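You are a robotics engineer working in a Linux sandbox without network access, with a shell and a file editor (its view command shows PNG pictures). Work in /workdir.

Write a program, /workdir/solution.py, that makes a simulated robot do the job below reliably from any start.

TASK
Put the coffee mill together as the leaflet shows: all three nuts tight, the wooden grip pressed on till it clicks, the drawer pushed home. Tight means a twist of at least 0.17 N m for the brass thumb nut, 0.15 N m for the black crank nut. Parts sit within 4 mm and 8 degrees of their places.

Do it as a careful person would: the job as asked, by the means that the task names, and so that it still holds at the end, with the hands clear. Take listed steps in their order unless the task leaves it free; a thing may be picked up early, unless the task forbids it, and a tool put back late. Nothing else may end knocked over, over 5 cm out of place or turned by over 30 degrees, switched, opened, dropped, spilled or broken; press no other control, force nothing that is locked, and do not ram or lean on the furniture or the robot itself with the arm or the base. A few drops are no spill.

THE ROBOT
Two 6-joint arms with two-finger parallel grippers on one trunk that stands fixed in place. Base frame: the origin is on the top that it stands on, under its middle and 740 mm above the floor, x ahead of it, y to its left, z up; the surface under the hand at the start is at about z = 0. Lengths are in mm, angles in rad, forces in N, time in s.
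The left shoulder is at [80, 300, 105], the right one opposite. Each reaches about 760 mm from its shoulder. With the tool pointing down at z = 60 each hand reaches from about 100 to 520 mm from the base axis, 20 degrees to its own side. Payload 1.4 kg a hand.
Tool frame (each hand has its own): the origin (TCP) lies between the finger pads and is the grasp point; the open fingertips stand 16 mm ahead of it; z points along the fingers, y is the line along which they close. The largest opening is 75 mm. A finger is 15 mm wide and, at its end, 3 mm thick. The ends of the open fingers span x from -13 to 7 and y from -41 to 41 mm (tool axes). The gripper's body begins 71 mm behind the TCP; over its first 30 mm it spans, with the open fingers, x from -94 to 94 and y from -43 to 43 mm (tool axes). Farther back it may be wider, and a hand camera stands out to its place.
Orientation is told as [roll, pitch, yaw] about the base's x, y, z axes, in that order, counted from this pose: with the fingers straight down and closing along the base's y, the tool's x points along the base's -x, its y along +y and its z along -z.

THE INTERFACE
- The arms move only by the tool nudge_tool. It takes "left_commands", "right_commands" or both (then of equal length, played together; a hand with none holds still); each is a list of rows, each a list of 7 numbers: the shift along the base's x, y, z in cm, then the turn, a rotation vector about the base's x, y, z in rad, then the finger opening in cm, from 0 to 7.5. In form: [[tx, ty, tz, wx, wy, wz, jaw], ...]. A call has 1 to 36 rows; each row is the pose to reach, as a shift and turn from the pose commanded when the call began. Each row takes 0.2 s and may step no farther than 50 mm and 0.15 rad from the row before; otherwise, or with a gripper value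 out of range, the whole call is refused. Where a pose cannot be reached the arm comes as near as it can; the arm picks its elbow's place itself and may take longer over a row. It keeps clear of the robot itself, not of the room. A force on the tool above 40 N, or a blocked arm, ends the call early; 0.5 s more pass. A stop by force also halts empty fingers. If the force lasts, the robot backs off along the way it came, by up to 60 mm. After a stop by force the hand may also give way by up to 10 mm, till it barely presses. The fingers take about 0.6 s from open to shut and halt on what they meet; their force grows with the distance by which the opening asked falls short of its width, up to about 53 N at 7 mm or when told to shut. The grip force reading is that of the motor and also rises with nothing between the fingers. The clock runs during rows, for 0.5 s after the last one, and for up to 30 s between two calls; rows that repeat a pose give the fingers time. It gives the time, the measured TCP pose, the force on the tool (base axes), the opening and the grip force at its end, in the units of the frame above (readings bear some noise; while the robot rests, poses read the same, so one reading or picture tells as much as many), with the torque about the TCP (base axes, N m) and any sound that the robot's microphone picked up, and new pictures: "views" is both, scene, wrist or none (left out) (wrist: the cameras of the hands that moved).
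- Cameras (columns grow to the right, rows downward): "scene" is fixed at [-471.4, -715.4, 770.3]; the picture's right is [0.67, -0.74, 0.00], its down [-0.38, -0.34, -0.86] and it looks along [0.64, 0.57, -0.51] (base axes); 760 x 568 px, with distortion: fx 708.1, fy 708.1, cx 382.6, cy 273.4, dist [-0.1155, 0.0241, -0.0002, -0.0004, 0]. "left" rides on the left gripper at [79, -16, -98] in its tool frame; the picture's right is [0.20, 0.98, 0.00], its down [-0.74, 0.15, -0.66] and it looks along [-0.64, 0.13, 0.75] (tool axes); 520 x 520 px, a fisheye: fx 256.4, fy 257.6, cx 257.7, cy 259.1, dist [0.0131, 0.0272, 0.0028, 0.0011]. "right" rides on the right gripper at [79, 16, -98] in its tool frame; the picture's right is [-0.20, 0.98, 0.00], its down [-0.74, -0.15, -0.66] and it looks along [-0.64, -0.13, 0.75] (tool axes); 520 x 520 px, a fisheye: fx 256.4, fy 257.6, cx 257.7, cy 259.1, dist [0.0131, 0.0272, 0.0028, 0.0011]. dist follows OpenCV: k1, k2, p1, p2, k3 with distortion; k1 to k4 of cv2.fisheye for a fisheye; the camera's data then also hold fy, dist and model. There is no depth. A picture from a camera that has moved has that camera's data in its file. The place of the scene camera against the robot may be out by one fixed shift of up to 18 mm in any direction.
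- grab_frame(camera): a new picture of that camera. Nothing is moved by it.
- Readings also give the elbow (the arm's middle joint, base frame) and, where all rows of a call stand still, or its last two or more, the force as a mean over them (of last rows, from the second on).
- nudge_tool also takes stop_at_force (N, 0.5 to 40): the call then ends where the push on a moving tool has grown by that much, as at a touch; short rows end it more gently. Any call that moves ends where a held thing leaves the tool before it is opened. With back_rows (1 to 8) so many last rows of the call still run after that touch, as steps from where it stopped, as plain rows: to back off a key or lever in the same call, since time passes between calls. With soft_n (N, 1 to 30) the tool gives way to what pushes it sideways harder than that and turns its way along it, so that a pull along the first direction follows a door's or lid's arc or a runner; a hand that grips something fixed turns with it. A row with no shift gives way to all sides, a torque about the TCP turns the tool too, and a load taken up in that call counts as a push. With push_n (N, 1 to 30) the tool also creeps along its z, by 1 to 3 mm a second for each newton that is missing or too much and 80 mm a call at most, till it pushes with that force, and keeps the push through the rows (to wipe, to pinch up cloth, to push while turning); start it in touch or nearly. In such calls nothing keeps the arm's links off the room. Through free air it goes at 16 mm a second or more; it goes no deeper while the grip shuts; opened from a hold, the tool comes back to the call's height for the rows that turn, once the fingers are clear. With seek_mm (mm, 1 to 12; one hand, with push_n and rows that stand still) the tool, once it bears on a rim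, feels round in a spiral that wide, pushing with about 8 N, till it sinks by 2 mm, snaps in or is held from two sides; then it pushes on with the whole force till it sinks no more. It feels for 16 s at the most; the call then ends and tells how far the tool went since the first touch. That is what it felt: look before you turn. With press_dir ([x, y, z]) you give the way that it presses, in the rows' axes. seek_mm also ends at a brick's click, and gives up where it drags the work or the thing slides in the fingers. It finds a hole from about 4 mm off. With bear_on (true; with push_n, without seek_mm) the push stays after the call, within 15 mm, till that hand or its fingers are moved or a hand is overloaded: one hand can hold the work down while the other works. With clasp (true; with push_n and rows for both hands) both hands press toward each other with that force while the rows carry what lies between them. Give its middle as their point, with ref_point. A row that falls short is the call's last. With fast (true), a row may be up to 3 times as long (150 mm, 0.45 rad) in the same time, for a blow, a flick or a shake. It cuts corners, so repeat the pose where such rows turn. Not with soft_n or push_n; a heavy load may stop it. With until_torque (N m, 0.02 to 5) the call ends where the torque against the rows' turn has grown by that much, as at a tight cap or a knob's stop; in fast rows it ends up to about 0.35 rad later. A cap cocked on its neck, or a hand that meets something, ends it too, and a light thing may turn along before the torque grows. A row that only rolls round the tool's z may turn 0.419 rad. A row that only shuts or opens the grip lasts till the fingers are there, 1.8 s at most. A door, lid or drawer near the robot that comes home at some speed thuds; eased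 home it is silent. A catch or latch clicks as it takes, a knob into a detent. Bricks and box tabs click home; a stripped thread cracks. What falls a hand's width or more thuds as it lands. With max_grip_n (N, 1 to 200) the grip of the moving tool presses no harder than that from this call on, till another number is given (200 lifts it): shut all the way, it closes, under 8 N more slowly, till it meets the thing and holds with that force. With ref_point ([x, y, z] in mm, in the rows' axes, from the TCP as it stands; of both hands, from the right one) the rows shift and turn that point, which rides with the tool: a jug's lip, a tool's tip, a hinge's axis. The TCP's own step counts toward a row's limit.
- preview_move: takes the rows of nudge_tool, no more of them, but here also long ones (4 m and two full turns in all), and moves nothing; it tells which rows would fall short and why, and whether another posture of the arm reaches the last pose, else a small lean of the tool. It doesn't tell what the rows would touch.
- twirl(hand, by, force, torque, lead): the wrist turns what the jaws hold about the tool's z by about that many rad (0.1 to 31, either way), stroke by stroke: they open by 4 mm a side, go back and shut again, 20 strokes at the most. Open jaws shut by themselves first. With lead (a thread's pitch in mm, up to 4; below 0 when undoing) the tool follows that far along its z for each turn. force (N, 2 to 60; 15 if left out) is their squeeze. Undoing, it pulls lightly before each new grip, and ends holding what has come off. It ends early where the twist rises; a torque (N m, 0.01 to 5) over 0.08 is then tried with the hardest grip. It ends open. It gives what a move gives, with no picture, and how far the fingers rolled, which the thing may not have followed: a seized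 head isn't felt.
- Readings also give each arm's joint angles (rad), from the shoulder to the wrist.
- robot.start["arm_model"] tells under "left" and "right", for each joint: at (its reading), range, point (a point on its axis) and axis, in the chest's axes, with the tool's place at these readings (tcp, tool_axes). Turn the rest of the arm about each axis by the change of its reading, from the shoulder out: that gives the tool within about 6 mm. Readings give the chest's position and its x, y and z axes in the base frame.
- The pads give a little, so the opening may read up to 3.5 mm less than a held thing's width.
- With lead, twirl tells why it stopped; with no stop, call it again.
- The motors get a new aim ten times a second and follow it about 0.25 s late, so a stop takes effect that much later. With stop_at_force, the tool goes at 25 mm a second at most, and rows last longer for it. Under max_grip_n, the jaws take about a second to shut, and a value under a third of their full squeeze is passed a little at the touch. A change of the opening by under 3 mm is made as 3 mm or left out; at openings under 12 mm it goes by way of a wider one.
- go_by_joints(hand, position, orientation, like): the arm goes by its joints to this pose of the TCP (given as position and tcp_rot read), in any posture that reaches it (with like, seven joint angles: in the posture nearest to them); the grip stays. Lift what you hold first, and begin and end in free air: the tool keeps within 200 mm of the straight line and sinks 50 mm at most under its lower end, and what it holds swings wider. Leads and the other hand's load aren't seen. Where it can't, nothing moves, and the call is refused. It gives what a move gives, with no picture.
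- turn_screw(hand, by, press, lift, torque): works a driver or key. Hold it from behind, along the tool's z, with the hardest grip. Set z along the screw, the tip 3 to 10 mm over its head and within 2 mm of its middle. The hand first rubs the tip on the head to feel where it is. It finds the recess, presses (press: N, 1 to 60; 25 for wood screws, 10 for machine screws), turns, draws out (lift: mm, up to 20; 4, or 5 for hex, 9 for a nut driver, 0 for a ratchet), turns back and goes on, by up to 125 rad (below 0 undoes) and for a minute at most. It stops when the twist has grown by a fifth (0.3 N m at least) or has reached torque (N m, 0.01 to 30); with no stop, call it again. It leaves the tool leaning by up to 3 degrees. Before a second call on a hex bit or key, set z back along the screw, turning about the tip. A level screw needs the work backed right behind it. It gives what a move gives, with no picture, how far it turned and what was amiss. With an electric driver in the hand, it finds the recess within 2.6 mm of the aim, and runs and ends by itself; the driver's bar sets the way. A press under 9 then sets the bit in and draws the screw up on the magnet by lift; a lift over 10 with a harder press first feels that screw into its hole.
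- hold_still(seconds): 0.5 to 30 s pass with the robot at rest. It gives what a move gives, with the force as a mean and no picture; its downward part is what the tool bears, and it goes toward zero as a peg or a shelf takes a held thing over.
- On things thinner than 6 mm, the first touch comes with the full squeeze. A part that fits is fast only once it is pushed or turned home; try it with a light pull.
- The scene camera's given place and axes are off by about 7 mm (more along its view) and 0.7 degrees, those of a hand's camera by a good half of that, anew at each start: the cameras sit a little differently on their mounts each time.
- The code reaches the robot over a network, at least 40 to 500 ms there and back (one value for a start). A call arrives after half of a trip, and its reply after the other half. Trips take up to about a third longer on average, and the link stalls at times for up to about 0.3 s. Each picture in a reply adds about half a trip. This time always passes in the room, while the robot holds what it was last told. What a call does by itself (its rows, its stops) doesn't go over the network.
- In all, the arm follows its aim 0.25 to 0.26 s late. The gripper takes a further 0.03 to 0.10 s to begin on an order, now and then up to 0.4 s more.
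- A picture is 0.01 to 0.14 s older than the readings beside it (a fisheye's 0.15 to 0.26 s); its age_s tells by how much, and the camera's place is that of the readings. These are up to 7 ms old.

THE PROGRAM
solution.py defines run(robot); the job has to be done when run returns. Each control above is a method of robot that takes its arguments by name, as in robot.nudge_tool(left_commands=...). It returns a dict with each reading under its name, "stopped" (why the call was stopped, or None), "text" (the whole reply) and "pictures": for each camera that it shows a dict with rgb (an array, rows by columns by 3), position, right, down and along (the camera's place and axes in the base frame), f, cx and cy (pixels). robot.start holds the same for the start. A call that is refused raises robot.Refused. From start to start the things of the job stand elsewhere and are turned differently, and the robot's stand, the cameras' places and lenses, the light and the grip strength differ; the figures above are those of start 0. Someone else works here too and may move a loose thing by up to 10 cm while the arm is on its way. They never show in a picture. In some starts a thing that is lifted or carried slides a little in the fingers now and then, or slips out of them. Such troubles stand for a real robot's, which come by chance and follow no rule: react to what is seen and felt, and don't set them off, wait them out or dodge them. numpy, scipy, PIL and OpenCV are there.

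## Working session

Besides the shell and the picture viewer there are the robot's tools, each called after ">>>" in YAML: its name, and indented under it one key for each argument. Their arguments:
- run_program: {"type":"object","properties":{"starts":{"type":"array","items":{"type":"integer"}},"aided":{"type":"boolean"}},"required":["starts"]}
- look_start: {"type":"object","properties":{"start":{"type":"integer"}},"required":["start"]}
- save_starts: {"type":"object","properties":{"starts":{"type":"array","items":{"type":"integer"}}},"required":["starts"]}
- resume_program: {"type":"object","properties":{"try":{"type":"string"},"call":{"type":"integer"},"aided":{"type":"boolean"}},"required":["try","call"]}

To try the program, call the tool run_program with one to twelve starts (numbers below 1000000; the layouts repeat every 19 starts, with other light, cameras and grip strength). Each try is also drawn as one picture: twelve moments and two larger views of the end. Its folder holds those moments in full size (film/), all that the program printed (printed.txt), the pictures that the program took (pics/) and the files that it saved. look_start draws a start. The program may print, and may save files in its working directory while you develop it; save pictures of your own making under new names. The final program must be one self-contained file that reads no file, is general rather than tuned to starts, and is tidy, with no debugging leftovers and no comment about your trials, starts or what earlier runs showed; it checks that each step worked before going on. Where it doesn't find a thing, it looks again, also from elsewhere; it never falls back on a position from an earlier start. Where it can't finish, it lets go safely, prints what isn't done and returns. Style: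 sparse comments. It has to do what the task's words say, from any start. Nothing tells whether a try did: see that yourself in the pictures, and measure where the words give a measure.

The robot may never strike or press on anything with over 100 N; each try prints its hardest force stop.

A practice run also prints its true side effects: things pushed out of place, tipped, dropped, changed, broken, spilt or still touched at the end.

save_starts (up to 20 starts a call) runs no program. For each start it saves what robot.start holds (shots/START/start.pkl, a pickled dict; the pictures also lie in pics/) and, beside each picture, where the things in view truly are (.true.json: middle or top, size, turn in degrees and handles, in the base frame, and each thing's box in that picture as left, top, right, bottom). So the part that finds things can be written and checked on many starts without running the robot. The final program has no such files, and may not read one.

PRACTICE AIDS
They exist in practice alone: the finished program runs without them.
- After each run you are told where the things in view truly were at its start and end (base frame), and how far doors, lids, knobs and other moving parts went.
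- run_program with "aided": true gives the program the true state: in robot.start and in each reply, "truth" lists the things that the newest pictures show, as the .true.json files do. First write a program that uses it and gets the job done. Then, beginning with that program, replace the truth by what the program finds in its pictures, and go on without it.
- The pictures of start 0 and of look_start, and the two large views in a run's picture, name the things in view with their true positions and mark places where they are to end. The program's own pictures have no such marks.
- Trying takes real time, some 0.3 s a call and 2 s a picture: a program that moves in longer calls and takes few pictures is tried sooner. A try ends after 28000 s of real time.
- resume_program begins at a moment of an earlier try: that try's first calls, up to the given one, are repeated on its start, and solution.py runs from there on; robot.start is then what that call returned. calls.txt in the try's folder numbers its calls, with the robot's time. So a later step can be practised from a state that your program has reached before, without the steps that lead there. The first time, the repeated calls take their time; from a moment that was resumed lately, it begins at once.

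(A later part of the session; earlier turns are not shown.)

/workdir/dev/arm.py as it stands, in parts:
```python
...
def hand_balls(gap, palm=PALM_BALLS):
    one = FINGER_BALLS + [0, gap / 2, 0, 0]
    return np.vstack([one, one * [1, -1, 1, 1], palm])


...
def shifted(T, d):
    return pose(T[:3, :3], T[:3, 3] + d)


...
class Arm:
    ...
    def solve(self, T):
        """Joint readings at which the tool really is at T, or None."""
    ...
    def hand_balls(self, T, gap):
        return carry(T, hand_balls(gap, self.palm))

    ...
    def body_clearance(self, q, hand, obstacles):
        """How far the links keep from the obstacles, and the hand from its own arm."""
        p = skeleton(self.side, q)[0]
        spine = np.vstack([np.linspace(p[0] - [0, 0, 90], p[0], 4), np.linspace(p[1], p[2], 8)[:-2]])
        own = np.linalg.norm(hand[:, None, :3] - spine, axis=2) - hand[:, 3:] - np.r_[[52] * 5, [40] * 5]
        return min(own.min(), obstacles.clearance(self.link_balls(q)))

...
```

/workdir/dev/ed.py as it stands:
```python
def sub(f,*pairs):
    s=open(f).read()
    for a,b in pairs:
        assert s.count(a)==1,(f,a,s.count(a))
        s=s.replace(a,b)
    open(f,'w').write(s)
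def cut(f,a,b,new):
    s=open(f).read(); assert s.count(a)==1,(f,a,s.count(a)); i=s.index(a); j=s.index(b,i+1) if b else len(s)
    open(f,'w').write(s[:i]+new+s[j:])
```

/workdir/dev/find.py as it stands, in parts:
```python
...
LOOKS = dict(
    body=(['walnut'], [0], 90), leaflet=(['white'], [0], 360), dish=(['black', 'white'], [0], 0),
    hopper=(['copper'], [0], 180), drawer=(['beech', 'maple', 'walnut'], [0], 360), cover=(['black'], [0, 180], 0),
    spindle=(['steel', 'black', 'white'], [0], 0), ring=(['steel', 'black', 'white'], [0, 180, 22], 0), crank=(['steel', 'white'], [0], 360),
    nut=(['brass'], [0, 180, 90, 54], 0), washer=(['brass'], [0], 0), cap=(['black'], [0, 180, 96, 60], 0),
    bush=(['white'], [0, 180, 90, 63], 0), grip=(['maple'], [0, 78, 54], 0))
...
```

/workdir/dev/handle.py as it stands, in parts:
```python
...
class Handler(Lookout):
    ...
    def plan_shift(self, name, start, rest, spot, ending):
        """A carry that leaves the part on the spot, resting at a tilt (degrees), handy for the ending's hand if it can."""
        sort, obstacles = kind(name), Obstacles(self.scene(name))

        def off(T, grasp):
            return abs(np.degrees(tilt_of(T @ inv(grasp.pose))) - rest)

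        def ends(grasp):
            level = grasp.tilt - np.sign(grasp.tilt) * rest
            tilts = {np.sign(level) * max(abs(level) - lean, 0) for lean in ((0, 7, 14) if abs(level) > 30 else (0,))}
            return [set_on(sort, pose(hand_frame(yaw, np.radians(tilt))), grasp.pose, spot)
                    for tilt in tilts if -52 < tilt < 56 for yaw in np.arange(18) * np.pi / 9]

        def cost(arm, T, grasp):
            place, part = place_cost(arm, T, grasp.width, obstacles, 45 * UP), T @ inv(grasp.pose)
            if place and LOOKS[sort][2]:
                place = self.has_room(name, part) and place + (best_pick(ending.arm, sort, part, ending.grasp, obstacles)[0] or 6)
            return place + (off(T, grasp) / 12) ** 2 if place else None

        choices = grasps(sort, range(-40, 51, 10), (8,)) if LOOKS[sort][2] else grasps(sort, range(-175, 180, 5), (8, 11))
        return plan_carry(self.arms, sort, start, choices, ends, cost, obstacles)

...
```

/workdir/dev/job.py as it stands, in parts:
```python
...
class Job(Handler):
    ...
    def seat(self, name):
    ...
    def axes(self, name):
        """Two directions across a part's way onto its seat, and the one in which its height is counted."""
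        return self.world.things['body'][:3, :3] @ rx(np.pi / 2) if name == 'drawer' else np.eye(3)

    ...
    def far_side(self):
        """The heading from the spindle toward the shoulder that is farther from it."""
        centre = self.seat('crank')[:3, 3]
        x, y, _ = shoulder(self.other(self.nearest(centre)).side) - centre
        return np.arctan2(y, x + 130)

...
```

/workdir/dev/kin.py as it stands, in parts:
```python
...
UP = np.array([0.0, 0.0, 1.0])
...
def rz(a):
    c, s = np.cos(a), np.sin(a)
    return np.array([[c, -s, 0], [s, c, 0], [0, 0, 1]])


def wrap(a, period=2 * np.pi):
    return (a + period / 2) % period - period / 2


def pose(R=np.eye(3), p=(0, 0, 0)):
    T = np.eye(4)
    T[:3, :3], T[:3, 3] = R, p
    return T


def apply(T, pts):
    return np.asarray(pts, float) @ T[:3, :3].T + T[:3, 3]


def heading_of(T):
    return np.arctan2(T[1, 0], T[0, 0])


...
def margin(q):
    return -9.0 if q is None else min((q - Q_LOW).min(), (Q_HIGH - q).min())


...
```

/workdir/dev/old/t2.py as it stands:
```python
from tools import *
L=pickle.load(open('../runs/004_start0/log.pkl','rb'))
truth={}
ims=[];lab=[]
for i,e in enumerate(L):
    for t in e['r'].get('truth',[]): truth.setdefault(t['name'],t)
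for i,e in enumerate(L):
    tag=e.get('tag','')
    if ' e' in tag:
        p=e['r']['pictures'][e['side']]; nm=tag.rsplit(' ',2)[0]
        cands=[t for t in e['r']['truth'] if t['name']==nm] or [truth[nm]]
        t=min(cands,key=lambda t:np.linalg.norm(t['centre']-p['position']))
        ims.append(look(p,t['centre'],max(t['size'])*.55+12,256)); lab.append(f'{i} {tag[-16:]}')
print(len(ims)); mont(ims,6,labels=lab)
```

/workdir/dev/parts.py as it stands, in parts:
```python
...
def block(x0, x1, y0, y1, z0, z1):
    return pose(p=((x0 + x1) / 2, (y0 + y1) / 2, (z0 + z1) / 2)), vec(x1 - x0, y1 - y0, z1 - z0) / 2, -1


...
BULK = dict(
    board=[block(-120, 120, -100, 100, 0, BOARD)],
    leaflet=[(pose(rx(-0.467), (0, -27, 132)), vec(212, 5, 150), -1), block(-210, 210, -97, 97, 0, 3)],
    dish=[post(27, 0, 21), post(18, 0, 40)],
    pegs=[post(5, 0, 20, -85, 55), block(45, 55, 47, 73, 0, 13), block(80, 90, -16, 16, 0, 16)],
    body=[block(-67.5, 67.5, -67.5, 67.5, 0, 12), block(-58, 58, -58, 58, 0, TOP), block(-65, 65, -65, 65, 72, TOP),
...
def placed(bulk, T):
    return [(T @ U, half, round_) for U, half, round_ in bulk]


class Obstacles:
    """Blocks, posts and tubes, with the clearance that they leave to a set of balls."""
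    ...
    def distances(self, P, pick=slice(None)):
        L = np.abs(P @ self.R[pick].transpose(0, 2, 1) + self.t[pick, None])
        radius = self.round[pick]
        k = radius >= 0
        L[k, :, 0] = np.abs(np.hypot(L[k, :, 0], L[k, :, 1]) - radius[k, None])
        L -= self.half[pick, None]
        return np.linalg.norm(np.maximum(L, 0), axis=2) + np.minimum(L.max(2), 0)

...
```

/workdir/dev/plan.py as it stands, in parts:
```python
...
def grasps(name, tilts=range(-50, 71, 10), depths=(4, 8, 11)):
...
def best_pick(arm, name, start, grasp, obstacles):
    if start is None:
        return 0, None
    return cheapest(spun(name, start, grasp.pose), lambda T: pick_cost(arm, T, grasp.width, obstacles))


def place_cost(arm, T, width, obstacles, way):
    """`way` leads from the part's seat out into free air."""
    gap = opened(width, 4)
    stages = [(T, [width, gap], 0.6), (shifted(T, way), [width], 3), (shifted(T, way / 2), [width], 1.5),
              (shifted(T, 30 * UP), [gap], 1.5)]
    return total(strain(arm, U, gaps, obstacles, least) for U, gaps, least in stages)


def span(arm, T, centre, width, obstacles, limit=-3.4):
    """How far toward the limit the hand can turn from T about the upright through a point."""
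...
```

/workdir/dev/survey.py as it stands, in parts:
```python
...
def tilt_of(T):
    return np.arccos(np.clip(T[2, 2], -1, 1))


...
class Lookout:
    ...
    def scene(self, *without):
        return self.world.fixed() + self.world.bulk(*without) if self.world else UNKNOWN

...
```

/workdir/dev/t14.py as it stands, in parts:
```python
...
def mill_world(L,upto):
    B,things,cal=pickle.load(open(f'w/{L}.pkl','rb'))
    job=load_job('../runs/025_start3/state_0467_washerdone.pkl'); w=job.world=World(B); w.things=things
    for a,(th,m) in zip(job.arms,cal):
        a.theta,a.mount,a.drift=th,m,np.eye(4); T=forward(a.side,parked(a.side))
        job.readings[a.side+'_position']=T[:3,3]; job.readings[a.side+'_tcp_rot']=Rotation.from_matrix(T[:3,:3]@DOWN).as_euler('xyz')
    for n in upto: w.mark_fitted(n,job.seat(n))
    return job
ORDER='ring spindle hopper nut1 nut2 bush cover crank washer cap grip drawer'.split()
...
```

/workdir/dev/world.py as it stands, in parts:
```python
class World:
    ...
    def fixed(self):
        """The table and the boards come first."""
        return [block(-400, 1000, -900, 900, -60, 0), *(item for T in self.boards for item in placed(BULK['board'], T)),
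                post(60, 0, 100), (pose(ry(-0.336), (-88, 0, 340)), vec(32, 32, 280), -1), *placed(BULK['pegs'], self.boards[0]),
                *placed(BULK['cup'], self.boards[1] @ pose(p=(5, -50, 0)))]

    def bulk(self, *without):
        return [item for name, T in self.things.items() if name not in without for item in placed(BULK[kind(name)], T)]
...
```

```bash
cd /workdir/dev; sed -n 260,500p job.py
```

```text
        plan, helper, T = found
        fork = inv(world.things['crank']) @ T
        self.use(helper).jaw = 56
        self.go_to_mill(helper, backed(T, 45))
        helper.line(backed(world.things['crank'] @ fork, 25), look=True)
        self.observe(helper, False)
        helper.line(world.things['crank'] @ fork, 4)
        helper.set_jaw(0, 10)
        #D note('fork', helper.gap)
        if helper.gap < 4:
            raise Trouble("the fingers missed the crank's end")
        helper.set_jaw(helper.gap + 4)
        self.tighten('cap', 0.28, plan)
        self.park(plan.arm)
        helper.set_jaw(44)
        helper.line(backed(helper.tool, 45))

    def turn_crank(self, heading):
        """Takes the crank by its end and turns it, in as many goes as it takes."""
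        world = self.world
        for _ in range(6):
            crank, centre = world.things['crank'], self.seat('crank')[:3, 3]
            angle = wrap(heading - heading_of(crank))
            #D note('turn crank', np.degrees(angle))
            if abs(angle) < 0.05:
                return
            name = 'grip' if 'grip' in world.fitted else 'crank'
            point, width = ((CRANK_ARM, 0, 35), 28.8) if name == 'grip' else ((CRANK_ARM, 0, 20), 7.9)
            obstacles = Obstacles(self.scene('crank', 'grip'))

            def cost(option):
                arm, T = option
                place = place_cost(arm, T, opened(width), obstacles, 40 * UP)
                return place and place + 12 * (abs(angle) - span(arm, T, centre, width, obstacles, angle))

            poses = [backed(crank @ pose(hand_frame(yaw, tilt), point), 11) for yaw in np.arange(18) * np.pi / 9 for tilt in (0.3, 0.55, 0.8, 1.05)]
            _, best = cheapest([(arm, T) for arm in self.arms for T in poses], cost)
            if best is None:
                break
            arm, T = best
            hold, turn = inv(crank) @ T, np.sign(angle) * span(arm, T, centre, width, obstacles, angle)
            self.use(arm).jaw = width + 20
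            self.go_to_mill(arm, shifted(T, 40 * UP))
            arm.line(world.things['crank'] @ hold, 5)
            arm.set_jaw(0, 12)
            start = arm.tool
            arm.swing(self.seat('crank')[:3, 3], turn, step=0.07, stop_at_force=20)
            world.turn_crank(heading_of(arm.tool @ inv(start)))
            arm.set_jaw(width + 14)
            arm.line(shifted(arm.tool, 40 * UP), 7, look=True)
            self.observe(arm, False)
        raise Trouble('the crank could not be turned')

    def point_crank(self):
        self.find_crank()
        self.turn_crank(heading_of(self.world.things['body']))

    def press_on_grip(self):
        """Drops the grip onto the crank's pin, takes it from above and presses till it clicks."""
        world = self.world
        self.find_crank()
        if 'grip' not in world.fitted:
            arm, aim = self.bring('grip')
            self.insert(arm, aim, *SEATS['grip'][1:])
            self.let_go(arm, 2)
            #D checkpoint(self, 'gripon')
        seat, obstacles = self.seat('grip'), Obstacles(self.scene('grip'))

        def cost(option):
            arm, grasp, T = option
            place = place_cost(arm, T, opened(grasp.width), obstacles, 45 * UP)
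            return place and place + 10 * np.sum(give(arm.side, arm.solve(T), -100 * UP) ** 2)

        _, best = cheapest([(arm, grasp, T) for arm in self.arms for grasp in grasps('grip', range(5, 45, 5), (4,))
                            for T in spun('grip', seat, grasp.pose)], cost)
        if best is None:
            self.point_crank()
            raise Trouble('no hand can press the grip')
        arm, grasp, T = best
        self.use(arm).jaw = opened(grasp.width)
        self.go_to_mill(arm, shifted(T, 45 * UP))
        arm.line(shifted(self.seat('grip') @ inv(seat) @ T, 3 * UP), 5)
        arm.sounds.clear()
        arm.set_jaw(0, 60)
        start = arm.q
        for force in (6, 11, 15, 18, 22, 26, 30):
            arm.follow([start] * 3, push=-force * UP)
            #D note('press', force, change(arm.real(start), arm.tool), arm.get('contact_force'), arm.sounds[-1], arm.gap)
            if any('snap' in sound or 'click' in sound for sound in arm.sounds):
                arm.release(7)
                return self.leave(arm, 'grip', seat)
        raise Trouble('the grip did not click')

    def start_drawer(self):
        """Rests the drawer's back on the ledge of the opening, and slides it half way in."""
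        _, (gate,), short = SEATS['drawer']
        arm, aim = self.bring('drawer')

        def at(out, aside, up):
            return shifted(aim(out), self.axes('drawer') @ vec(aside, up, 0))

        for aside, up in DRAWER_ASIDE:
            for out, hover in ((9, 6), (6, 3), (4.5, 1.5), (3.5, 0.8), (3, 0.4), (2.5, 0)):
                arm.line(at(gate + out, aside, up + hover), 4, look=True)
                self.measure(arm)
                back = apply(inv(self.seat('drawer')) @ arm.part, (0, gate, 0))
                #D note('   back', back)
                if hover < 2 and abs(back[0] - aside) < 0.7:
                    break
            for out in (gate - 11, gate - 27, short):
                arm.slide(at(out, aside * (out > gate - 12), up), 3, look=True, push=TOUCH, stop_at_force=13)
                if self.measure(arm, 0.6)[2] > out + 8:
                    #D note('   HELD UP')
                    break
            if self.height(arm) < short + 10:
                return self.let_go(arm, self.height(arm))
            arm.line(shifted(arm.tool, self.axes('drawer')[:, 2] * (gate + 6 - self.height(arm))), 4)
        raise Trouble('the drawer does not go into its opening')

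    def plan_push(self):
        """The best hand, and its pose with shut fingertips on the knob of the closed drawer."""
        seat, out, obstacles = self.seat('drawer'), self.axes('drawer')[:, 2], Obstacles(self.scene('drawer'))
        drawer, balls = Obstacles(placed(BULK['drawer'], seat)), hand_balls(0)
        tips = balls[balls[:, 2] > 8] - [2.5, 0, 12, 0]

        def touching(R):
            return pose(R, apply(seat, KNOB) - R @ vec(2.5, 0, 12) + out * (tips[:, 3] - tips[:, :3] @ R.T @ out).max())

        def cost(option):
            arm, T = option
            if drawer.clearance(carry(shifted(T, 2 * out), balls)) > 0:
                return total([2 + 2 * T[:3, 2] @ out, *(strain(arm, shifted(T, out * far + UP * up), [0], obstacles, 3)
                                                       for far, up in ((0, 0), (25, 0), (50, 0), (50, 35)))])

        frames = [rz(yaw) @ ry(-tilt) @ rx(lean) @ DOWN for yaw in np.arange(24) * np.pi / 12
                  for tilt in (0, 0.3, 0.5, 0.7, 0.9) for lean in np.linspace(-0.6, 0.6, 7)]
        _, best = cheapest([(arm, touching(R)) for arm in self.arms for R in frames if R[:, 2] @ out < 0.05], cost)
        if best is None:
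            raise Trouble("no hand can reach the drawer's knob")
        return best

    def close_drawer(self):
        world = self.world
        if 'drawer' not in world.fitted:
            self.start_drawer()
            #D checkpoint(self, 'drawerin')
        arm, T = self.plan_push()
        push = inv(self.seat('drawer')) @ T

        def at(out):
            return shifted(self.seat('drawer') @ push, self.axes('drawer')[:, 2] * out)

        def left_open():
            return (world.things['drawer'][:3, 3] - self.seat('drawer')[:3, 3]) @ self.axes('drawer')[:, 2]

        #D note('push', arm.side, np.degrees(np.arccos(-T[2, 2])), T[:3, 2] @ self.axes('drawer')[:, 2])
        self.use(arm).jaw = 0
        self.go_to_mill(arm, shifted(at(left_open() + 10), 35 * UP), **self.play('drawer'))
        arm.line(at(left_open() + 8), 7)
        for force in (1, 2.5, 4, 6):
            inward = -self.axes('drawer')[:, 2]
            arm.slide(at(0), 3, push=force * inward, stop_at_force=16)
            self.mark('drawer', self.seat('drawer'), max((at(0)[:3, 3] - arm.tool[:3, 3]) @ inward, 0))
            #D note('   pushed', force, change(at(0), arm.tool), arm.get('contact_force'), arm.sounds[-1])
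            arm.line(at(left_open() + 10), 5, look=True)
            sight = self.observe(arm, False, **self.play('drawer'))
            #D note('   open', left_open(), sight.score['drawer'], [t[:4] for t in truth(self, 'drawer') + truth(self, 'body')])
            if left_open() < 1.5 and (sight.score['drawer'] or 0) > 0.28:
                return arm.line(shifted(arm.tool, 35 * UP))
        raise Trouble('the drawer does not go home')

    def back_off(self, arm):
        """Takes the hand, and what it holds, straight out of where it was working."""
        if arm.held:
            far, axes = SEATS[kind(arm.held)].gates[0] + 14 - self.height(arm), self.axes(arm.held)
            if 0 < far < 125 and np.hypot(*(change(self.seat(arm.held), arm.part)[:3] @ axes)[:2]) < 15:
                arm.slide(shifted(arm.tool, far * axes[:, 2]), 5, stop_at_force=20)
        elif arm.jaw < 1:
            arm.release(7)
        obstacles = self.obstacles(arm)
        if arm.clearance(arm.q, obstacles) < 12:
            ways = [arm.solve(shifted(backed(arm.tool, back), up * UP)) for back, up in ((0, 35), (20, 20), (35, 0), (0, 15))]
            ways = [q for q in ways if margin(q) > 0]
            if ways:
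                arm.slide(arm.real(max(ways, key=lambda q: min(arm.clearance(q, obstacles), 12))), 6, stop_at_force=20)

    def withdraw(self):
        """Leaves both hands empty and out of the way."""
        for arm in self.arms:
            self.back_off(arm)
            for name, T in arm.lost.items():
                self.world.things[name] = shifted(T, -T[2, 3] * UP)
            arm.lost.clear()
        for arm in self.arms:
            if arm.held:
                self.lay_aside(arm)
        for arm in self.arms:
            self.park(arm)

    def attempt(self, *steps, tries=6):
        """Runs a step, starting it afresh after a trouble. Returns the last trouble if it never works."""
        for again in range(tries):
            try:
                if again:
                    self.withdraw()
                    if self.world:
                        self.locate_mill()
                return steps[0](*steps[1:]) and None
            except Exception as error:
                trouble = error
                #D note('TROUBLE', error if isinstance(error, Trouble) else traceback.format_exc()); checkpoint(self, 'trouble'); _troubles.append('%d %s' % (_calls[0], str(error)[:60]))
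        return trouble


def run(robot):
    job = Job(robot)
    #D job = resumed(job)
    steps = [('finding the parts', job.survey),
             *((LABELS[name], job.put_on, name) for name in ('ring', 'spindle', 'hopper')),
             ('first thumb nut', job.screw_on_nut, 'nut1'), ('second thumb nut', job.screw_on_nut, 'nut2'),
             *((LABELS[name], job.put_on, name) for name in ('bush', 'cover')),
             ('crank', job.put_on_crank), ('washer', job.put_on, 'washer'), ('crank nut', job.screw_on_cap),
             ('wooden grip', job.press_on_grip), ('pointing the crank', job.point_crank), ('drawer', job.close_drawer)]
    for k, (_, *step) in enumerate(steps):
        #D if k < getattr(job, 'step', 0): continue
        #D job.step = k; note('=====', k, _); checkpoint(job, 'step%d' % k)
        trouble = job.attempt(*step)
        if trouble:
            print(f'Stopped because {trouble}. Not done:', ', '.join(step[0] for step in steps[k:]))
            break
    try:
        job.withdraw()
    except Trouble as trouble:
        print('The hands could not be cleared away:', trouble)
```

```bash
cd /workdir/dev; cat t22.py t14.py off.py x1.py; cat lg py; sed -n 1,30p find.py
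```

```text
"""dry run of planning: for each layout and part, plans fetch (with simulated shifts)"""
from t14 import *
class Done(Exception): pass
def dry(job,name):
    log=[]
    def locate(n): return job.world.things[n]
    def pick(n,plan): job.last=plan; return plan.arm
    def put_down(arm,T,spot):
        p=job.last; part=T@inv(p.grasp.pose); t=np.degrees(tilt_of(part)); rest=min(LOOKS[kind(name)][1][:3],key=lambda r:abs(r-t))
        if not LOOKS[kind(name)][2]: part=pose(tidy(name,part)[:3,:3]@ry(np.radians(rest-t)),part[:3,3])
        else: part=pose(rz(heading_of(part)),part[:3,3])
        job.world.things[name]=part; log.append('%s>%d(%d)@%s'%(arm.side[0],rest,t,spot[:2].astype(int)))
    def go(*a,**k): raise Done
    job.locate,job.pick,job.put_down,job.go_to_mill=locate,pick,put_down,go; job.find_crank=lambda:0
    t=time.time()
    try:
        {'crank':job.put_on_crank,'nut':lambda:job.start_nut(name),'cap':lambda:job.start_nut(name)}.get(kind(name),lambda:job.bring(name))()
    except Done: p=job.last; log.append('%s %.1f tilt %d/%d'%(p.arm.side[0],p.cost,np.degrees(np.arccos(-p.pick[2,2])),np.degrees(np.arccos(-p.place[2,2]))))
    except Trouble as e: log.append('FAIL '+str(e))
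    return ' '.join(log)+' %.0fs'%(time.time()-t)
if __name__=='__main__':
  names=[a for a in sys.argv[1:] if not a.isdigit()] or ORDER
  for L in map(int,filter(str.isdigit,sys.argv[1:])):
    for name in names:
        job=mill_world(L,ORDER[:ORDER.index(name)])
        if name in job.world.things: print(L,name,dry(job,name),flush=True)
        if name=='drawer':
            try: job.plan_push()
            except Trouble as e: print(L,'FAIL',e)
from t2 import *
def make_worlds(Ls):
    for L in Ls:
        arms,views,tr,B,objs=calibrated(L); w=World(B); w.things['leaflet']=find_leaflet(views,w).pose
        b=objs[0][1]; k=np.round(wrap(np.radians(tr['body'][0]['yaw'])-heading_of(b))/np.pi*2); w.things['body']=b@pose(rz(k*np.pi/2)); sh=b[:2,3]-tr['body'][0]['centre'][:2]
        for view in views: view.screens=[(SHAPES['body'],inv(view.C)@w.things['body'])]
        for name in LOOSE:
            f=search(kind(name),views,w,*w.region(),hints=[w.cup]*(name=='spindle'))
            if f and f[0].edge>.33: w.things[name]=tidy(name,f[0].pose)
            else: print(L,'MISSING',name)
            if name in w.things and kind(name) in tr:
                d=min(np.hypot(*(middle(name,w.things[name])[:2]-sh-t['centre'][:2])) for t in tr[kind(name)])
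                if d>8: print(L,name,'off',d)
        pickle.dump((B,w.things,[(a.theta,a.mount) for a in arms]),open(f'w/{L}.pkl','wb')); print(L,sh,flush=True)
def mill_world(L,upto):
    B,things,cal=pickle.load(open(f'w/{L}.pkl','rb'))
    job=load_job('../runs/025_start3/state_0467_washerdone.pkl'); w=job.world=World(B); w.things=things
    for a,(th,m) in zip(job.arms,cal):
        a.theta,a.mount,a.drift=th,m,np.eye(4); T=forward(a.side,parked(a.side))
        job.readings[a.side+'_position']=T[:3,3]; job.readings[a.side+'_tcp_rot']=Rotation.from_matrix(T[:3,:3]@DOWN).as_euler('xyz')
    for n in upto: w.mark_fitted(n,job.seat(n))
    return job
ORDER='ring spindle hopper nut1 nut2 bush cover crank washer cap grip drawer'.split()
if __name__=='__main__': make_worlds(map(int,sys.argv[1:]))
import json,pickle,glob,sys,os,time
D=os.path.dirname(os.path.abspath(__file__))
MODULES=[m for m in open(D+'/modules.txt').read().split() if os.path.exists(f'{D}/{m}.py')]
for _m in MODULES: exec(compile(open(f"{D}/{_m}.py").read().replace("#D note(","note(" if os.environ.get("NOTE") else "#D note("),f'{D}/{_m}.py','exec'))
from mont import mont
np.set_printoptions(precision=2,suppress=True,linewidth=170)
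cv2.setNumThreads(1)
LOGS={int(f.split('start')[1].split('/')[0])%19:f for f in glob.glob(D+'/../runs/00[789]_start*/log.pkl')}
KIND={'coffee mill body':'body','ring burr':'ring','burr spindle':'spindle','copper hopper':'hopper','spindle bush':'bush','hopper cover':'cover','mill crank':'crank','brass washer':'washer','grounds drawer':'drawer','brass thumb nut':'nut','black crank nut':'cap','wooden crank grip':'grip','burr board':'burr board','crank board':'crank board','coffee mill leaflet':'leaflet','small ball dish':'dish'}
class Fake:
    Refused=ValueError
    def __init__(s,start): s.start=start
def truths(replies):
    out={}
    for r in replies:
        for t in r.get('truth',[]):
            if t['name'] in KIND and not any(np.hypot(*(np.array(u['centre'])-t['centre'])[:2])<8 for u in out.get(KIND[t['name']],[])): out.setdefault(KIND[t['name']],[]).append(t)
    return out
def draw(view,objs,centre=None,half=None,size=520,gamma=1):
    C=view.C; Ts=[(s,inv(C)@T) for s,T in objs]
    if centre is None: c=vec(view.rgb.shape[1]/2,view.rgb.shape[0]/2); hp=c[0]
    else:
        c=view.lens.project(apply(inv(C),centre)); hp=half*view.lens.f[0]/np.linalg.norm(centre-C[:3,3])
    k=size/2/hp*(-1 if view.lens.fisheye else 1)
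    A=np.array([[k,0,size/2-k*c[0]],[0,k,size/2-k*c[1]]])
    im=cv2.warpAffine((255*np.clip(view.rgb[...,::-1]/255,0,1)**gamma).astype(np.uint8),A,(size,size),flags=cv2.INTER_CUBIC)
    w=2 if abs(k)>2.5 else 1
    for s,T in Ts:
        l=view.outline(s,T,Ts)
        for (u,v),kd in zip(l.uv@A[:,:2].T+A[:,2],l.kind):
            if 0<=u<size-1 and 0<=v<size-1: im[int(v):int(v)+w,int(u):int(u)+w]=(255,0,255) if kd==2 else (255,255,0)
    return im
def note(*a): print(*a)
def load_job(path):
    n,own,arms,world,rd=pickle.load(open(path,'rb')); rd['pictures']={s:dict(right=(1,0,0),down=(0,1,0),along=(0,0,1),position=(0,0,0)) for s in('left','right')}
    job=Job(Fake(rd)); vars(job).update(own); job.world=World(world['boards']); vars(job.world).update(world)
    for a,d in zip(job.arms,arms): vars(a).update({k:v for k,v in d.items() if k!='palm'})
    return job
def load_view(job,run,pic,pk):
    """pic: pics/NNN_side (no ext), pk: oNNNN_tag.pkl"""
    d=json.load(open(f'{run}/pics/{pic}.json')); d['rgb']=cv2.imread(f'{run}/pics/{pic}.png')[...,::-1]
    side,q,gap,C,mount,things,held=pickle.load(open(f'{run}/{pk}','rb')); v=View(d,C); v.arm=job.arms[side=='left']; v.q,v.gap=q,gap
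    v.mask_hand(mount,gap); v.balance(v.arm.table); v.things=things
    return v
_r0 = resumed
def resumed(job):
    _r0(job); job.step = 13; job.world.turn_crank(0)
    return job
#!/bin/bash
# lg RUN [width] [from] [to]: log without obs lines (OBS=1 keeps them)
cat /workdir/runs/$1*/log.txt | sed 's/np.float64//g; s/  */ /g; s/\.00//g; s/stopped in row \([0-9]*\) (\(left\|right\) hand)/stop\1/' | awk -v a=${3:-0} -v b=${4:-99999} '/^\[[0-9]+\]/{n=substr($1,2)+0} n>=a&&n<=b' | { [ -n "$OBS" ] && cat || grep -v -E "\] obs |slipped"; } | grep -v "turn [1-9].*None" | cut -c1-${2:-200}
#!/bin/bash
OMP_NUM_THREADS=1 PYTHONPATH=/workdir/dev:$PYTHONPATH exec python "$@"
# Colour against the table's as (light, red, blue): the mean, then the lower triangle of its spread.
MATERIALS = dict(
    table=(-0.06, 0.00, 0.00, 0.25, 0.000, 0.030, 0.003, 0.010, 0.020),
    board=(0.27, 0.325, -0.08, 0.19, -0.014, 0.020, 0.024, -0.014, 0.025),
    beech=(-0.27, 0.44, -0.22, 0.30, -0.037, 0.036, 0.058, -0.058, 0.056),
    maple=(0.09, 0.41, -0.23, 0.20, -0.014, 0.020, 0.035, -0.020, 0.028),
    walnut=(-0.50, 0.53, -0.11, 0.27, -0.021, 0.040, 0.062, -0.047, 0.041),
    copper=(-0.85, 0.82, -0.58, 0.46, -0.153, 0.093, 0.141, -0.059, 0.139),
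    brass=(-0.13, 0.43, -0.74, 0.36, -0.075, 0.041, 0.230, -0.115, 0.114),
    black=(-0.80, 0.22, 0.15, 0.28, -0.005, 0.028, 0.012, -0.017, 0.032),
    steel=(-0.30, 0.26, 0.04, 0.33, -0.028, 0.045, 0.061, -0.070, 0.039),
    white=(0.36, 0.22, 0.12, 0.29, -0.011, 0.024, 0.020, -0.015, 0.024))

# Materials, the tilts at which it can rest, and its symmetry about z (degrees).
LOOKS = dict(
    body=(['walnut'], [0], 90), leaflet=(['white'], [0], 360), dish=(['black', 'white'], [0], 0),
    hopper=(['copper'], [0], 180), drawer=(['beech', 'maple', 'walnut'], [0], 360), cover=(['black'], [0, 180], 0),
    spindle=(['steel', 'black', 'white'], [0], 0), ring=(['steel', 'black', 'white'], [0, 180, 22], 0), crank=(['steel', 'white'], [0], 360),
    nut=(['brass'], [0, 180, 90, 54], 0), washer=(['brass'], [0], 0), cap=(['black'], [0, 180, 96, 60], 0),
    bush=(['white'], [0, 180, 90, 63], 0), grip=(['maple'], [0, 78, 54], 0))

Found = namedtuple('Found', 'pose merit edge colour')


def material_map(view, names):
    if view.materials is None:
        c = view.colour[:368].transpose(2, 0, 1)
        odds = []
        for light, red, blue, a, b, d, e, f, g in MATERIALS.values():
            u = (c[2] - light) / a
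```

```bash
cd /workdir/dev; cat > /tmp/e.py <<'E'
from ed import *
sub('world.py',("""                *placed(BULK['cup'], self.boards[1] @ pose(p=(5, -50, 0)))]

    def bulk""","""                *placed(BULK['cup'], self.boards[1] @ pose(p=(5, -50, 0))), *(block(10, 110, y - 125, y + 125, 0, 62) for y in (300, -300))]

    def bulk"""))
E
./py /tmp/e.py
cat > t23.py <<'E'
from t14 import *
for L in map(int,sys.argv[1:]):
    job=mill_world(L,ORDER[:7]); w=job.world; T=w.things['crank']; c=job.seat('crank')[:3,3]
    print(L,'mill',c[:2],'crank',T[:3,3],np.degrees(heading_of(T)).round(),np.degrees(tilt_of(T)).round(),'far',np.degrees(job.far_side()).round())
    ob=Obstacles(job.scene('crank'))
    for arm in job.arms:
        for g in grasps('crank'):
            p=best_pick(arm,'crank',T,g,ob)[0]
            ok=[]
            for turn in np.arange(24)*np.pi/12:
                P=job.seat('crank')@pose(rz(turn))@g.pose
                pc=place_cost(arm,P,g.width,ob,36*UP)
                if pc: ok.append((int(np.degrees(wrap(heading_of(P@inv(g.pose))))),int(np.degrees(span(arm,shifted(P,3*UP),c,g.width,ob,-1.75)))))
            if g.pose[2,3]<1.5 or True:
                if (p or ok) and abs(np.linalg.norm(g.pose[:3,3]-[0,0,8])-8)<1.5: print('  ',arm.side[0],g.tilt,int(np.degrees(heading_of(g.pose))),p and round(p,1),ok)
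E
./py t23.py 5 10
```

```text
5 mill [325.6  116.77] crank [ 392.96 -129.59    9.37] 36.0 5.0 far -108.0
   r 0 180 1.4 []
   r -30 180 None [(-67, 0)]
   r -30 0 None [(112, 0)]
   r -40 180 None [(-67, 0)]
   r -40 0 None [(112, 0)]
   r -50 0 None [(-7, 0)]
   r 50 180 None [(7, 11), (22, 22), (37, 44), (52, 55), (67, 66), (82, 89), (97, 100), (112, 100)]
   r 50 0 None [(-172, 11), (-157, 22), (-142, 44), (-127, 55), (-112, 66), (-97, 89), (-82, 100), (-67, 100)]
   r 60 180 None [(-7, 0), (7, 11), (22, 33), (37, 44), (52, 55), (67, 77), (82, 89), (97, 100), (112, 100)]
   r 60 0 None [(172, 0), (-172, 11), (-157, 33), (-142, 44), (-127, 55), (-112, 77), (-97, 89), (-82, 100), (-67, 100)]
   r 70 180 None [(-7, 0), (7, 11), (22, 33), (37, 44), (52, 55), (67, 77), (82, 89), (97, 100), (112, 100)]
   r 70 0 None [(172, 0), (-172, 11), (-157, 33), (-142, 44), (-127, 55), (-112, 77), (-97, 89), (-82, 100), (-67, 100)]
   l -20 180 None [(-157, 0)]
   l -20 0 None [(22, 0)]
   l -30 180 None [(82, 11), (97, 22), (-157, 0)]
   l -30 0 None [(22, 0), (-97, 11), (-82, 22)]
   l -40 180 None [(82, 11), (97, 22), (-157, 0)]
   l -40 0 None [(22, 0), (-97, 11), (-82, 22)]
   l -50 0 None [(22, 0), (-97, 11), (-82, 22)]
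   l 50 180 None [(-22, 77), (-7, 89), (7, 100), (22, 100), (-97, 0), (-82, 22), (-67, 33), (-52, 44), (-37, 66)]
   l 50 0 None [(82, 0), (97, 22), (112, 33), (127, 44), (142, 66), (157, 77), (172, 89), (-172, 100), (-157, 100)]
   l 60 180 None [(-22, 77), (-7, 89), (7, 100), (22, 100), (-97, 0), (-82, 11), (-67, 33), (-52, 44), (-37, 55)]
   l 60 0 None [(82, 0), (97, 11), (112, 33), (127, 44), (142, 55), (157, 77), (172, 89), (-172, 100), (-157, 100)]
   l 70 180 None [(-22, 77), (-7, 89), (7, 100), (22, 100), (-97, 0), (-82, 11), (-67, 33), (-52, 44), (-37, 55)]
   l 70 0 None [(82, 0), (97, 11), (112, 33), (127, 44), (142, 55), (157, 77), (172, 89), (-172, 100), (-157, 100)]
10 mill [310.98 -31.24] crank [ 392.31 -236.94    7.4 ] -90.0 0.0 far 110.0
   r -30 180 None [(-74, 0), (165, 11)]
   r -30 0 None [(-14, 11), (105, 0)]
   r -40 180 None [(-74, 0), (165, 11)]
   r -40 0 None [(-14, 11), (105, 0)]
   r -50 0 None [(-14, 11), (105, 0)]
   r 50 180 None [(-14, 11), (0, 22), (15, 33), (30, 55), (45, 66), (60, 77), (75, 100), (90, 100), (105, 100)]
   r 50 0 None [(-89, 100), (-74, 100), (165, 11), (-179, 22), (-164, 33), (-149, 55), (-134, 66), (-119, 77), (-104, 100)]
   r 60 180 None [(-14, 11), (0, 22), (15, 33), (30, 55), (45, 66), (60, 77), (75, 100), (90, 100), (105, 100)]
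   r 60 0 None [(-89, 100), (-74, 100), (165, 11), (-179, 22), (-164, 33), (-149, 55), (-134, 66), (-119, 77), (-104, 100)]
   r 70 180 None [(-14, 0), (0, 22), (15, 33), (30, 55), (45, 66), (60, 77), (75, 100), (90, 100), (105, 100)]
   r 70 0 None [(-89, 100), (-74, 100), (165, 0), (-179, 22), (-164, 33), (-149, 55), (-134, 66), (-119, 77), (-104, 100)]
   l -30 180 None [(60, 11), (-179, 0), (-164, 11)]
   l -30 0 None [(0, 0), (15, 11), (-119, 11)]
   l -40 180 None [(60, 11), (75, 22), (-179, 0), (-164, 11)]
   l -40 0 None [(0, 0), (15, 11), (-119, 11), (-104, 22)]
   l -50 0 None [(0, 0), (15, 11), (-119, 11), (-104, 22)]
   l 50 180 None [(-89, 33), (-74, 44), (-59, 66), (-44, 77), (-29, 89), (-14, 100), (0, 100), (15, 100), (-119, 0), (-104, 22)]
   l 50 0 None [(60, 0), (75, 22), (90, 33), (105, 44), (120, 66), (135, 77), (150, 89), (165, 100), (-179, 100), (-164, 100)]
   l 60 180 None [(-89, 33), (-74, 44), (-59, 66), (-44, 77), (-29, 89), (-14, 100), (0, 100), (15, 100), (-119, 0), (-104, 22)]
   l 60 0 None [(60, 0), (75, 22), (90, 33), (105, 44), (120, 66), (135, 77), (150, 89), (165, 100), (-179, 100), (-164, 100)]
   l 70 180 None [(-89, 33), (-74, 44), (-59, 55), (-44, 77), (-29, 89), (-14, 100), (0, 100), (15, 100), (-119, 0), (-104, 11)]
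   l 70 0 None [(60, 0), (75, 11), (90, 33), (105, 44), (120, 55), (135, 77), (150, 89), (165, 100), (-179, 100), (-164, 100)]
```

```bash
cd /workdir/dev; cat > /tmp/e.py <<'E'
from ed import *
sub('handle.py',("choices = grasps(sort, range(-40, 51, 10), (8,)) if LOOKS[sort][2] else grasps(sort, range(-175, 180, 5), (8, 11))",
"choices = grasps(sort, range(-40, 51, 10) if LOOKS[sort][2] else range(-175, 180, 5), (8, 11))"))
E
./py /tmp/e.py
(./py t22.py crank drawer 0 1 2 3 4 5 6 7 8 9 > /tmp/a.txt & ./py t22.py crank drawer 10 11 12 13 14 15 16 17 18 > /tmp/b.txt; wait); cat /tmp/a.txt /tmp/b.txt
```

```text
0 crank l 5.3 tilt 38/40 1s
0 drawer l 1.1 tilt 0/0 0s
1 crank l 4.5 tilt 12/19 1s
1 drawer l>0(0)@[390 429] l 0.5 tilt 0/0 1s
2 crank r 13.3 tilt 35/40 1s
2 drawer l 3.1 tilt 30/29 0s
3 crank r 8.3 tilt 40/40 0s
3 drawer l>0(0)@[315 367] l 0.9 tilt 0/0 1s
4 crank l 3.1 tilt 16/19 0s
4 drawer l 1.7 tilt 10/10 0s
5 crank r>0(6)@[165 -68] l 5.0 tilt 19/19 3s
5 drawer l 0.7 tilt 12/10 0s
6 crank l 4.2 tilt 25/29 1s
6 drawer l 1.5 tilt 10/10 0s
7 crank l 3.5 tilt 20/19 0s
7 drawer l 2.7 tilt 30/29 0s
8 crank l 3.9 tilt 29/29 1s
8 drawer l 1.9 tilt 10/10 0s
9 crank r 7.3 tilt 40/40 0s
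9 drawer l 3.6 tilt 29/29 0s
10 crank r>0(0)@[ 285 -202] r 4.7 tilt 40/40 5s
10 drawer l 0.9 tilt 0/0 0s
11 crank r 7.8 tilt 40/40 0s
11 drawer l 0.7 tilt 0/0 0s
12 crank l 3.2 tilt 12/19 0s
12 drawer FAIL no hand can bring the drawer to its place 0s
13 crank r 8.0 tilt 42/40 0s
13 drawer l 2.1 tilt 9/10 0s
14 crank r>0(0)@[ 240 -128] l 2.9 tilt 29/29 3s
14 drawer l 1.4 tilt 0/0 0s
15 crank r>0(0)@[ 300 -184] l 3.6 tilt 29/29 3s
15 drawer l>0(0)@[165  70] r 1.5 tilt 29/29 1s
16 crank l 3.8 tilt 30/29 0s
16 drawer l 2.9 tilt 30/29 0s
17 crank l 4.3 tilt 20/19 1s
17 drawer l 0.6 tilt 0/0 0s
18 crank l 4.4 tilt 26/29 1s
18 drawer l 2.7 tilt 9/10 0s
```

```bash
cd /workdir/dev; cat > t23.py <<'E'
from t14 import *
for L in range(19):
    job=mill_world(L,ORDER[:11]); w=job.world; T=w.things['body']
    print(L,T[:2,3],np.degrees(heading_of(T)).round(), 'knob at gate+14',apply(T,(0,-57.2-95.5-14-26,0))[:2].round(), np.degrees([heading_of(b) for b in w.boards]).round())
job=mill_world(12,ORDER[:11]); w=job.world
seat=job.seat('drawer'); out=job.axes('drawer')[:,2]
items=job.scene('drawer'); ob=Obstacles(items)
for g in grasps('drawer'):
  for arm in job.arms:
    res=[]
    for h in (42,75,109.5):
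        T=shifted(seat,out*h)@g.pose; q=arm.solve(T)
        if margin(q)<.05: res.append('m'); continue
        hand=arm.hand_balls(T,g.width); d=(ob.distances(hand[:,:3])-hand[:,3]).min(1)
        res.append('%d(%d)/%d'%(d.min(),d.argmin(),arm.body_clearance(q,hand,ob)))
    if 'm' not in res: print(arm.side[0],g.tilt,g.width,int(np.degrees(heading_of(g.pose))),res)
E
./py t23.py
```

```text
0 [276.64  27.63] -84.0 knob at gate+14 [85.  8.] [-90. -90.]
1 [246.23 120.67] -74.0 knob at gate+14 [61. 68.] [-90. -90.]
2 [256.44 120.88] -90.0 knob at gate+14 [ 64. 120.] [-90. -90.]
3 [266.01  75.07] -92.0 knob at gate+14 [73. 83.] [-89. -89.]
4 [325.19 139.8 ] -87.0 knob at gate+14 [133. 131.] [-90. -89.]
5 [325.6  116.77] -23.0 knob at gate+14 [250. -61.] [-92. -90.]
6 [277.97  87.31] -94.0 knob at gate+14 [ 86. 100.] [-90. -89.]
7 [311.58 169.08] -90.0 knob at gate+14 [119. 168.] [-90. -90.]
8 [282.52 129.19] -88.0 knob at gate+14 [ 90. 123.] [-90. -90.]
9 [207.55 122.6 ] -92.0 knob at gate+14 [ 15. 128.] [-90. -90.]
10 [310.98 -31.24] -90.0 knob at gate+14 [118. -32.] [-90. -90.]
11 [298.39  65.19] -177.0 knob at gate+14 [287. 258.] [-90. -90.]
12 [265.15 177.38] -96.0 knob at gate+14 [ 73. 196.] [-90. -90.]
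13 [323.9  126.66] -89.0 knob at gate+14 [131. 124.] [-89. -90.]
14 [256.38  77.55] -84.0 knob at gate+14 [65. 57.] [-90. -89.]
15 [351.89  10.93] 82.0 knob at gate+14 [543. -17.] [-90. -90.]
16 [268.21 120.08] -90.0 knob at gate+14 [ 76. 120.] [-90. -91.]
17 [222.24  71.4 ] 132.0 knob at gate+14 [366. 200.] [-90. -91.]
18 [277.04 137.04] 10.0 knob at gate+14 [310. -53.] [-90. -90.]
l 0 55.4 -90 ['-27(30)/-18', '-14(38)/9', '0(9)/2']
l 0 9.6 180 ['7(22)/24', '8(9)/0', '-20(9)/-26']
l -10 55.4 -90 ['-36(19)/-35', '-24(22)/-20', '-8(38)/13']
l -10 9.6 180 ['9(20)/33', '6(9)/7', '-20(9)/-15']
r 10 55.4 -90 ['-17(22)/34', '-3(38)/40', '-3(9)/40']
l 10 55.4 -90 ['-17(22)/8', '-3(38)/17', '-3(9)/-8']
l 10 9.6 180 ['7(22)/16', '8(9)/-9', '-21(9)/-31']
r 10 9.6 0 ['7(22)/40', '8(9)/40', '-20(9)/29']
l -20 55.4 -90 ['-38(41)/-32', '-36(19)/-46', '-17(19)/-12']
l -20 9.6 180 ['8(15)/31', '5(9)/8', '-20(9)/-10']
l -20 9.6 0 ['-1(38)/-21', '7(9)/-53', '-21(9)/-62']
r 20 55.4 -90 ['-12(38)/40', '11(38)/40', '-6(9)/34']
l 20 55.4 -90 ['-12(38)/30', '11(38)/5', '-6(9)/-18']
l 0 55.4 -90 ['-28(30)/-15', '-13(38)/10', '0(9)/3']
l 0 9.6 180 ['7(22)/26', '8(9)/2', '-20(9)/-23']
l -10 55.4 -90 ['-33(40)/-31', '-23(23)/-19', '-7(38)/13']
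l -10 9.6 180 ['10(22)/33', '7(9)/7', '-20(9)/-15']
r 10 55.4 -90 ['-14(38)/36', '0(38)/40', '-4(9)/40']
l 10 55.4 -90 ['-14(38)/10', '0(38)/18', '-4(9)/-7']
l 10 9.6 180 ['7(22)/18', '9(9)/-7', '-20(9)/-30']
l -30 55.4 -90 ['-52(19)/-13', '-43(19)/-39', '-29(19)/-32']
l -20 55.4 -90 ['-37(27)/-30', '-33(19)/-46', '-20(38)/-13']
l -20 9.6 180 ['9(15)/32', '7(9)/9', '-20(9)/-9']
l -20 9.6 0 ['2(38)/-20', '9(9)/-52', '-19(9)/-60']
l 20 55.4 -90 ['-10(38)/30', '14(38)/5', '-5(9)/-17']
l 20 9.6 180 ['10(22)/12', '9(9)/-14', '-20(9)/-35']
r 20 9.6 0 ['10(22)/40', '8(9)/40', '-20(9)/40']
l 0 55.4 -90 ['-25(30)/-13', '-10(38)/12', '0(9)/4']
l 0 9.6 180 ['7(22)/28', '9(9)/4', '-18(9)/-21']
l -10 55.4 -90 ['-33(40)/-28', '-24(23)/-18', '-8(38)/13']
l -10 9.6 180 ['10(22)/33', '8(9)/7', '-18(9)/-15']
l 10 55.4 -90 ['-13(38)/12', '1(38)/19', '-3(9)/-6']
l 10 9.6 180 ['7(22)/19', '9(9)/-5', '-19(9)/-29']
l -30 55.4 -90 ['-49(19)/-9', '-45(19)/-37', '-31(19)/-34']
l -30 9.6 180 ['7(15)/32', '6(9)/14', '-20(9)/0']
l -30 9.6 0 ['-1(38)/-19', '4(9)/-49', '-19(9)/-55']
l 30 9.6 180 ['6(38)/7', '10(9)/-15', '-20(9)/-35']
r 30 9.6 0 ['10(22)/40', '7(9)/40', '-19(9)/40']
l -40 55.4 -90 ['-42(19)/-6', '-49(19)/-39', '-39(19)/-45']
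l -20 55.4 -90 ['-38(27)/-29', '-30(40)/-43', '-20(38)/-15']
l -20 9.6 180 ['9(15)/33', '8(9)/10', '-18(9)/-8']
l -20 9.6 0 ['4(38)/-20', '10(9)/-51', '-18(9)/-58']
l 20 55.4 -90 ['-7(38)/30', '16(38)/6', '-5(9)/-16']
l 20 9.6 180 ['10(22)/13', '10(9)/-12', '-19(9)/-33']
r 20 9.6 0 ['10(22)/40', '9(9)/40', '-17(9)/40']
l -40 55.4 -90 ['-40(19)/-3', '-52(19)/-35', '-42(19)/-48']
l 40 9.6 180 ['-1(38)/-2', '4(9)/-20', '-20(9)/-33']
r 40 9.6 0 ['11(15)/40', '6(9)/40', '-20(9)/40']
l -30 55.4 -90 ['-46(19)/-6', '-46(19)/-35', '-33(19)/-35']
l -30 9.6 180 ['8(15)/32', '7(9)/14', '-18(9)/1']
l -30 9.6 0 ['0(38)/-20', '6(9)/-50', '-18(9)/-57']
l 30 55.4 -90 ['0(15)/19', '12(9)/-5', '-7(9)/-25']
l 30 9.6 180 ['9(38)/7', '10(9)/-15', '-20(9)/-34']
r 30 9.6 0 ['11(22)/40', '8(9)/40', '-18(9)/40']
l 50 9.6 180 ['-9(38)/-8', '-5(9)/-28', '-30(9)/-37']
r 50 9.6 0 ['7(15)/40', '5(9)/40', '-21(9)/40']
l -40 55.4 -90 ['-38(19)/-1', '-54(19)/-32', '-41(19)/-45']
l 40 9.6 180 ['1(38)/-1', '6(9)/-20', '-20(9)/-31']
r 40 9.6 0 ['12(15)/40', '7(9)/40', '-20(9)/40']
l 50 9.6 180 ['-6(38)/-9', '-5(9)/-29', '-26(9)/-34']
r 50 9.6 0 ['9(15)/40', '5(9)/40', '-20(9)/40']
r 60 9.6 0 ['0(15)/40', '5(9)/40', '-21(9)/32']
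l 50 9.6 180 ['-3(38)/-9', '-4(9)/-30', '-24(9)/-34']
r 50 9.6 0 ['10(15)/40', '7(9)/40', '-20(9)/40']
r 60 9.6 0 ['3(15)/40', '6(9)/40', '-20(9)/33']
r 70 9.6 0 ['-15(0)/40', '-15(0)/38', '-21(9)/18']
r 60 9.6 0 ['6(15)/40', '7(9)/40', '-19(9)/33']
r 70 9.6 0 ['-12(0)/40', '-12(0)/39', '-20(9)/18']
r 70 9.6 0 ['-11(0)/40', '-11(0)/38', '-19(9)/17']
```

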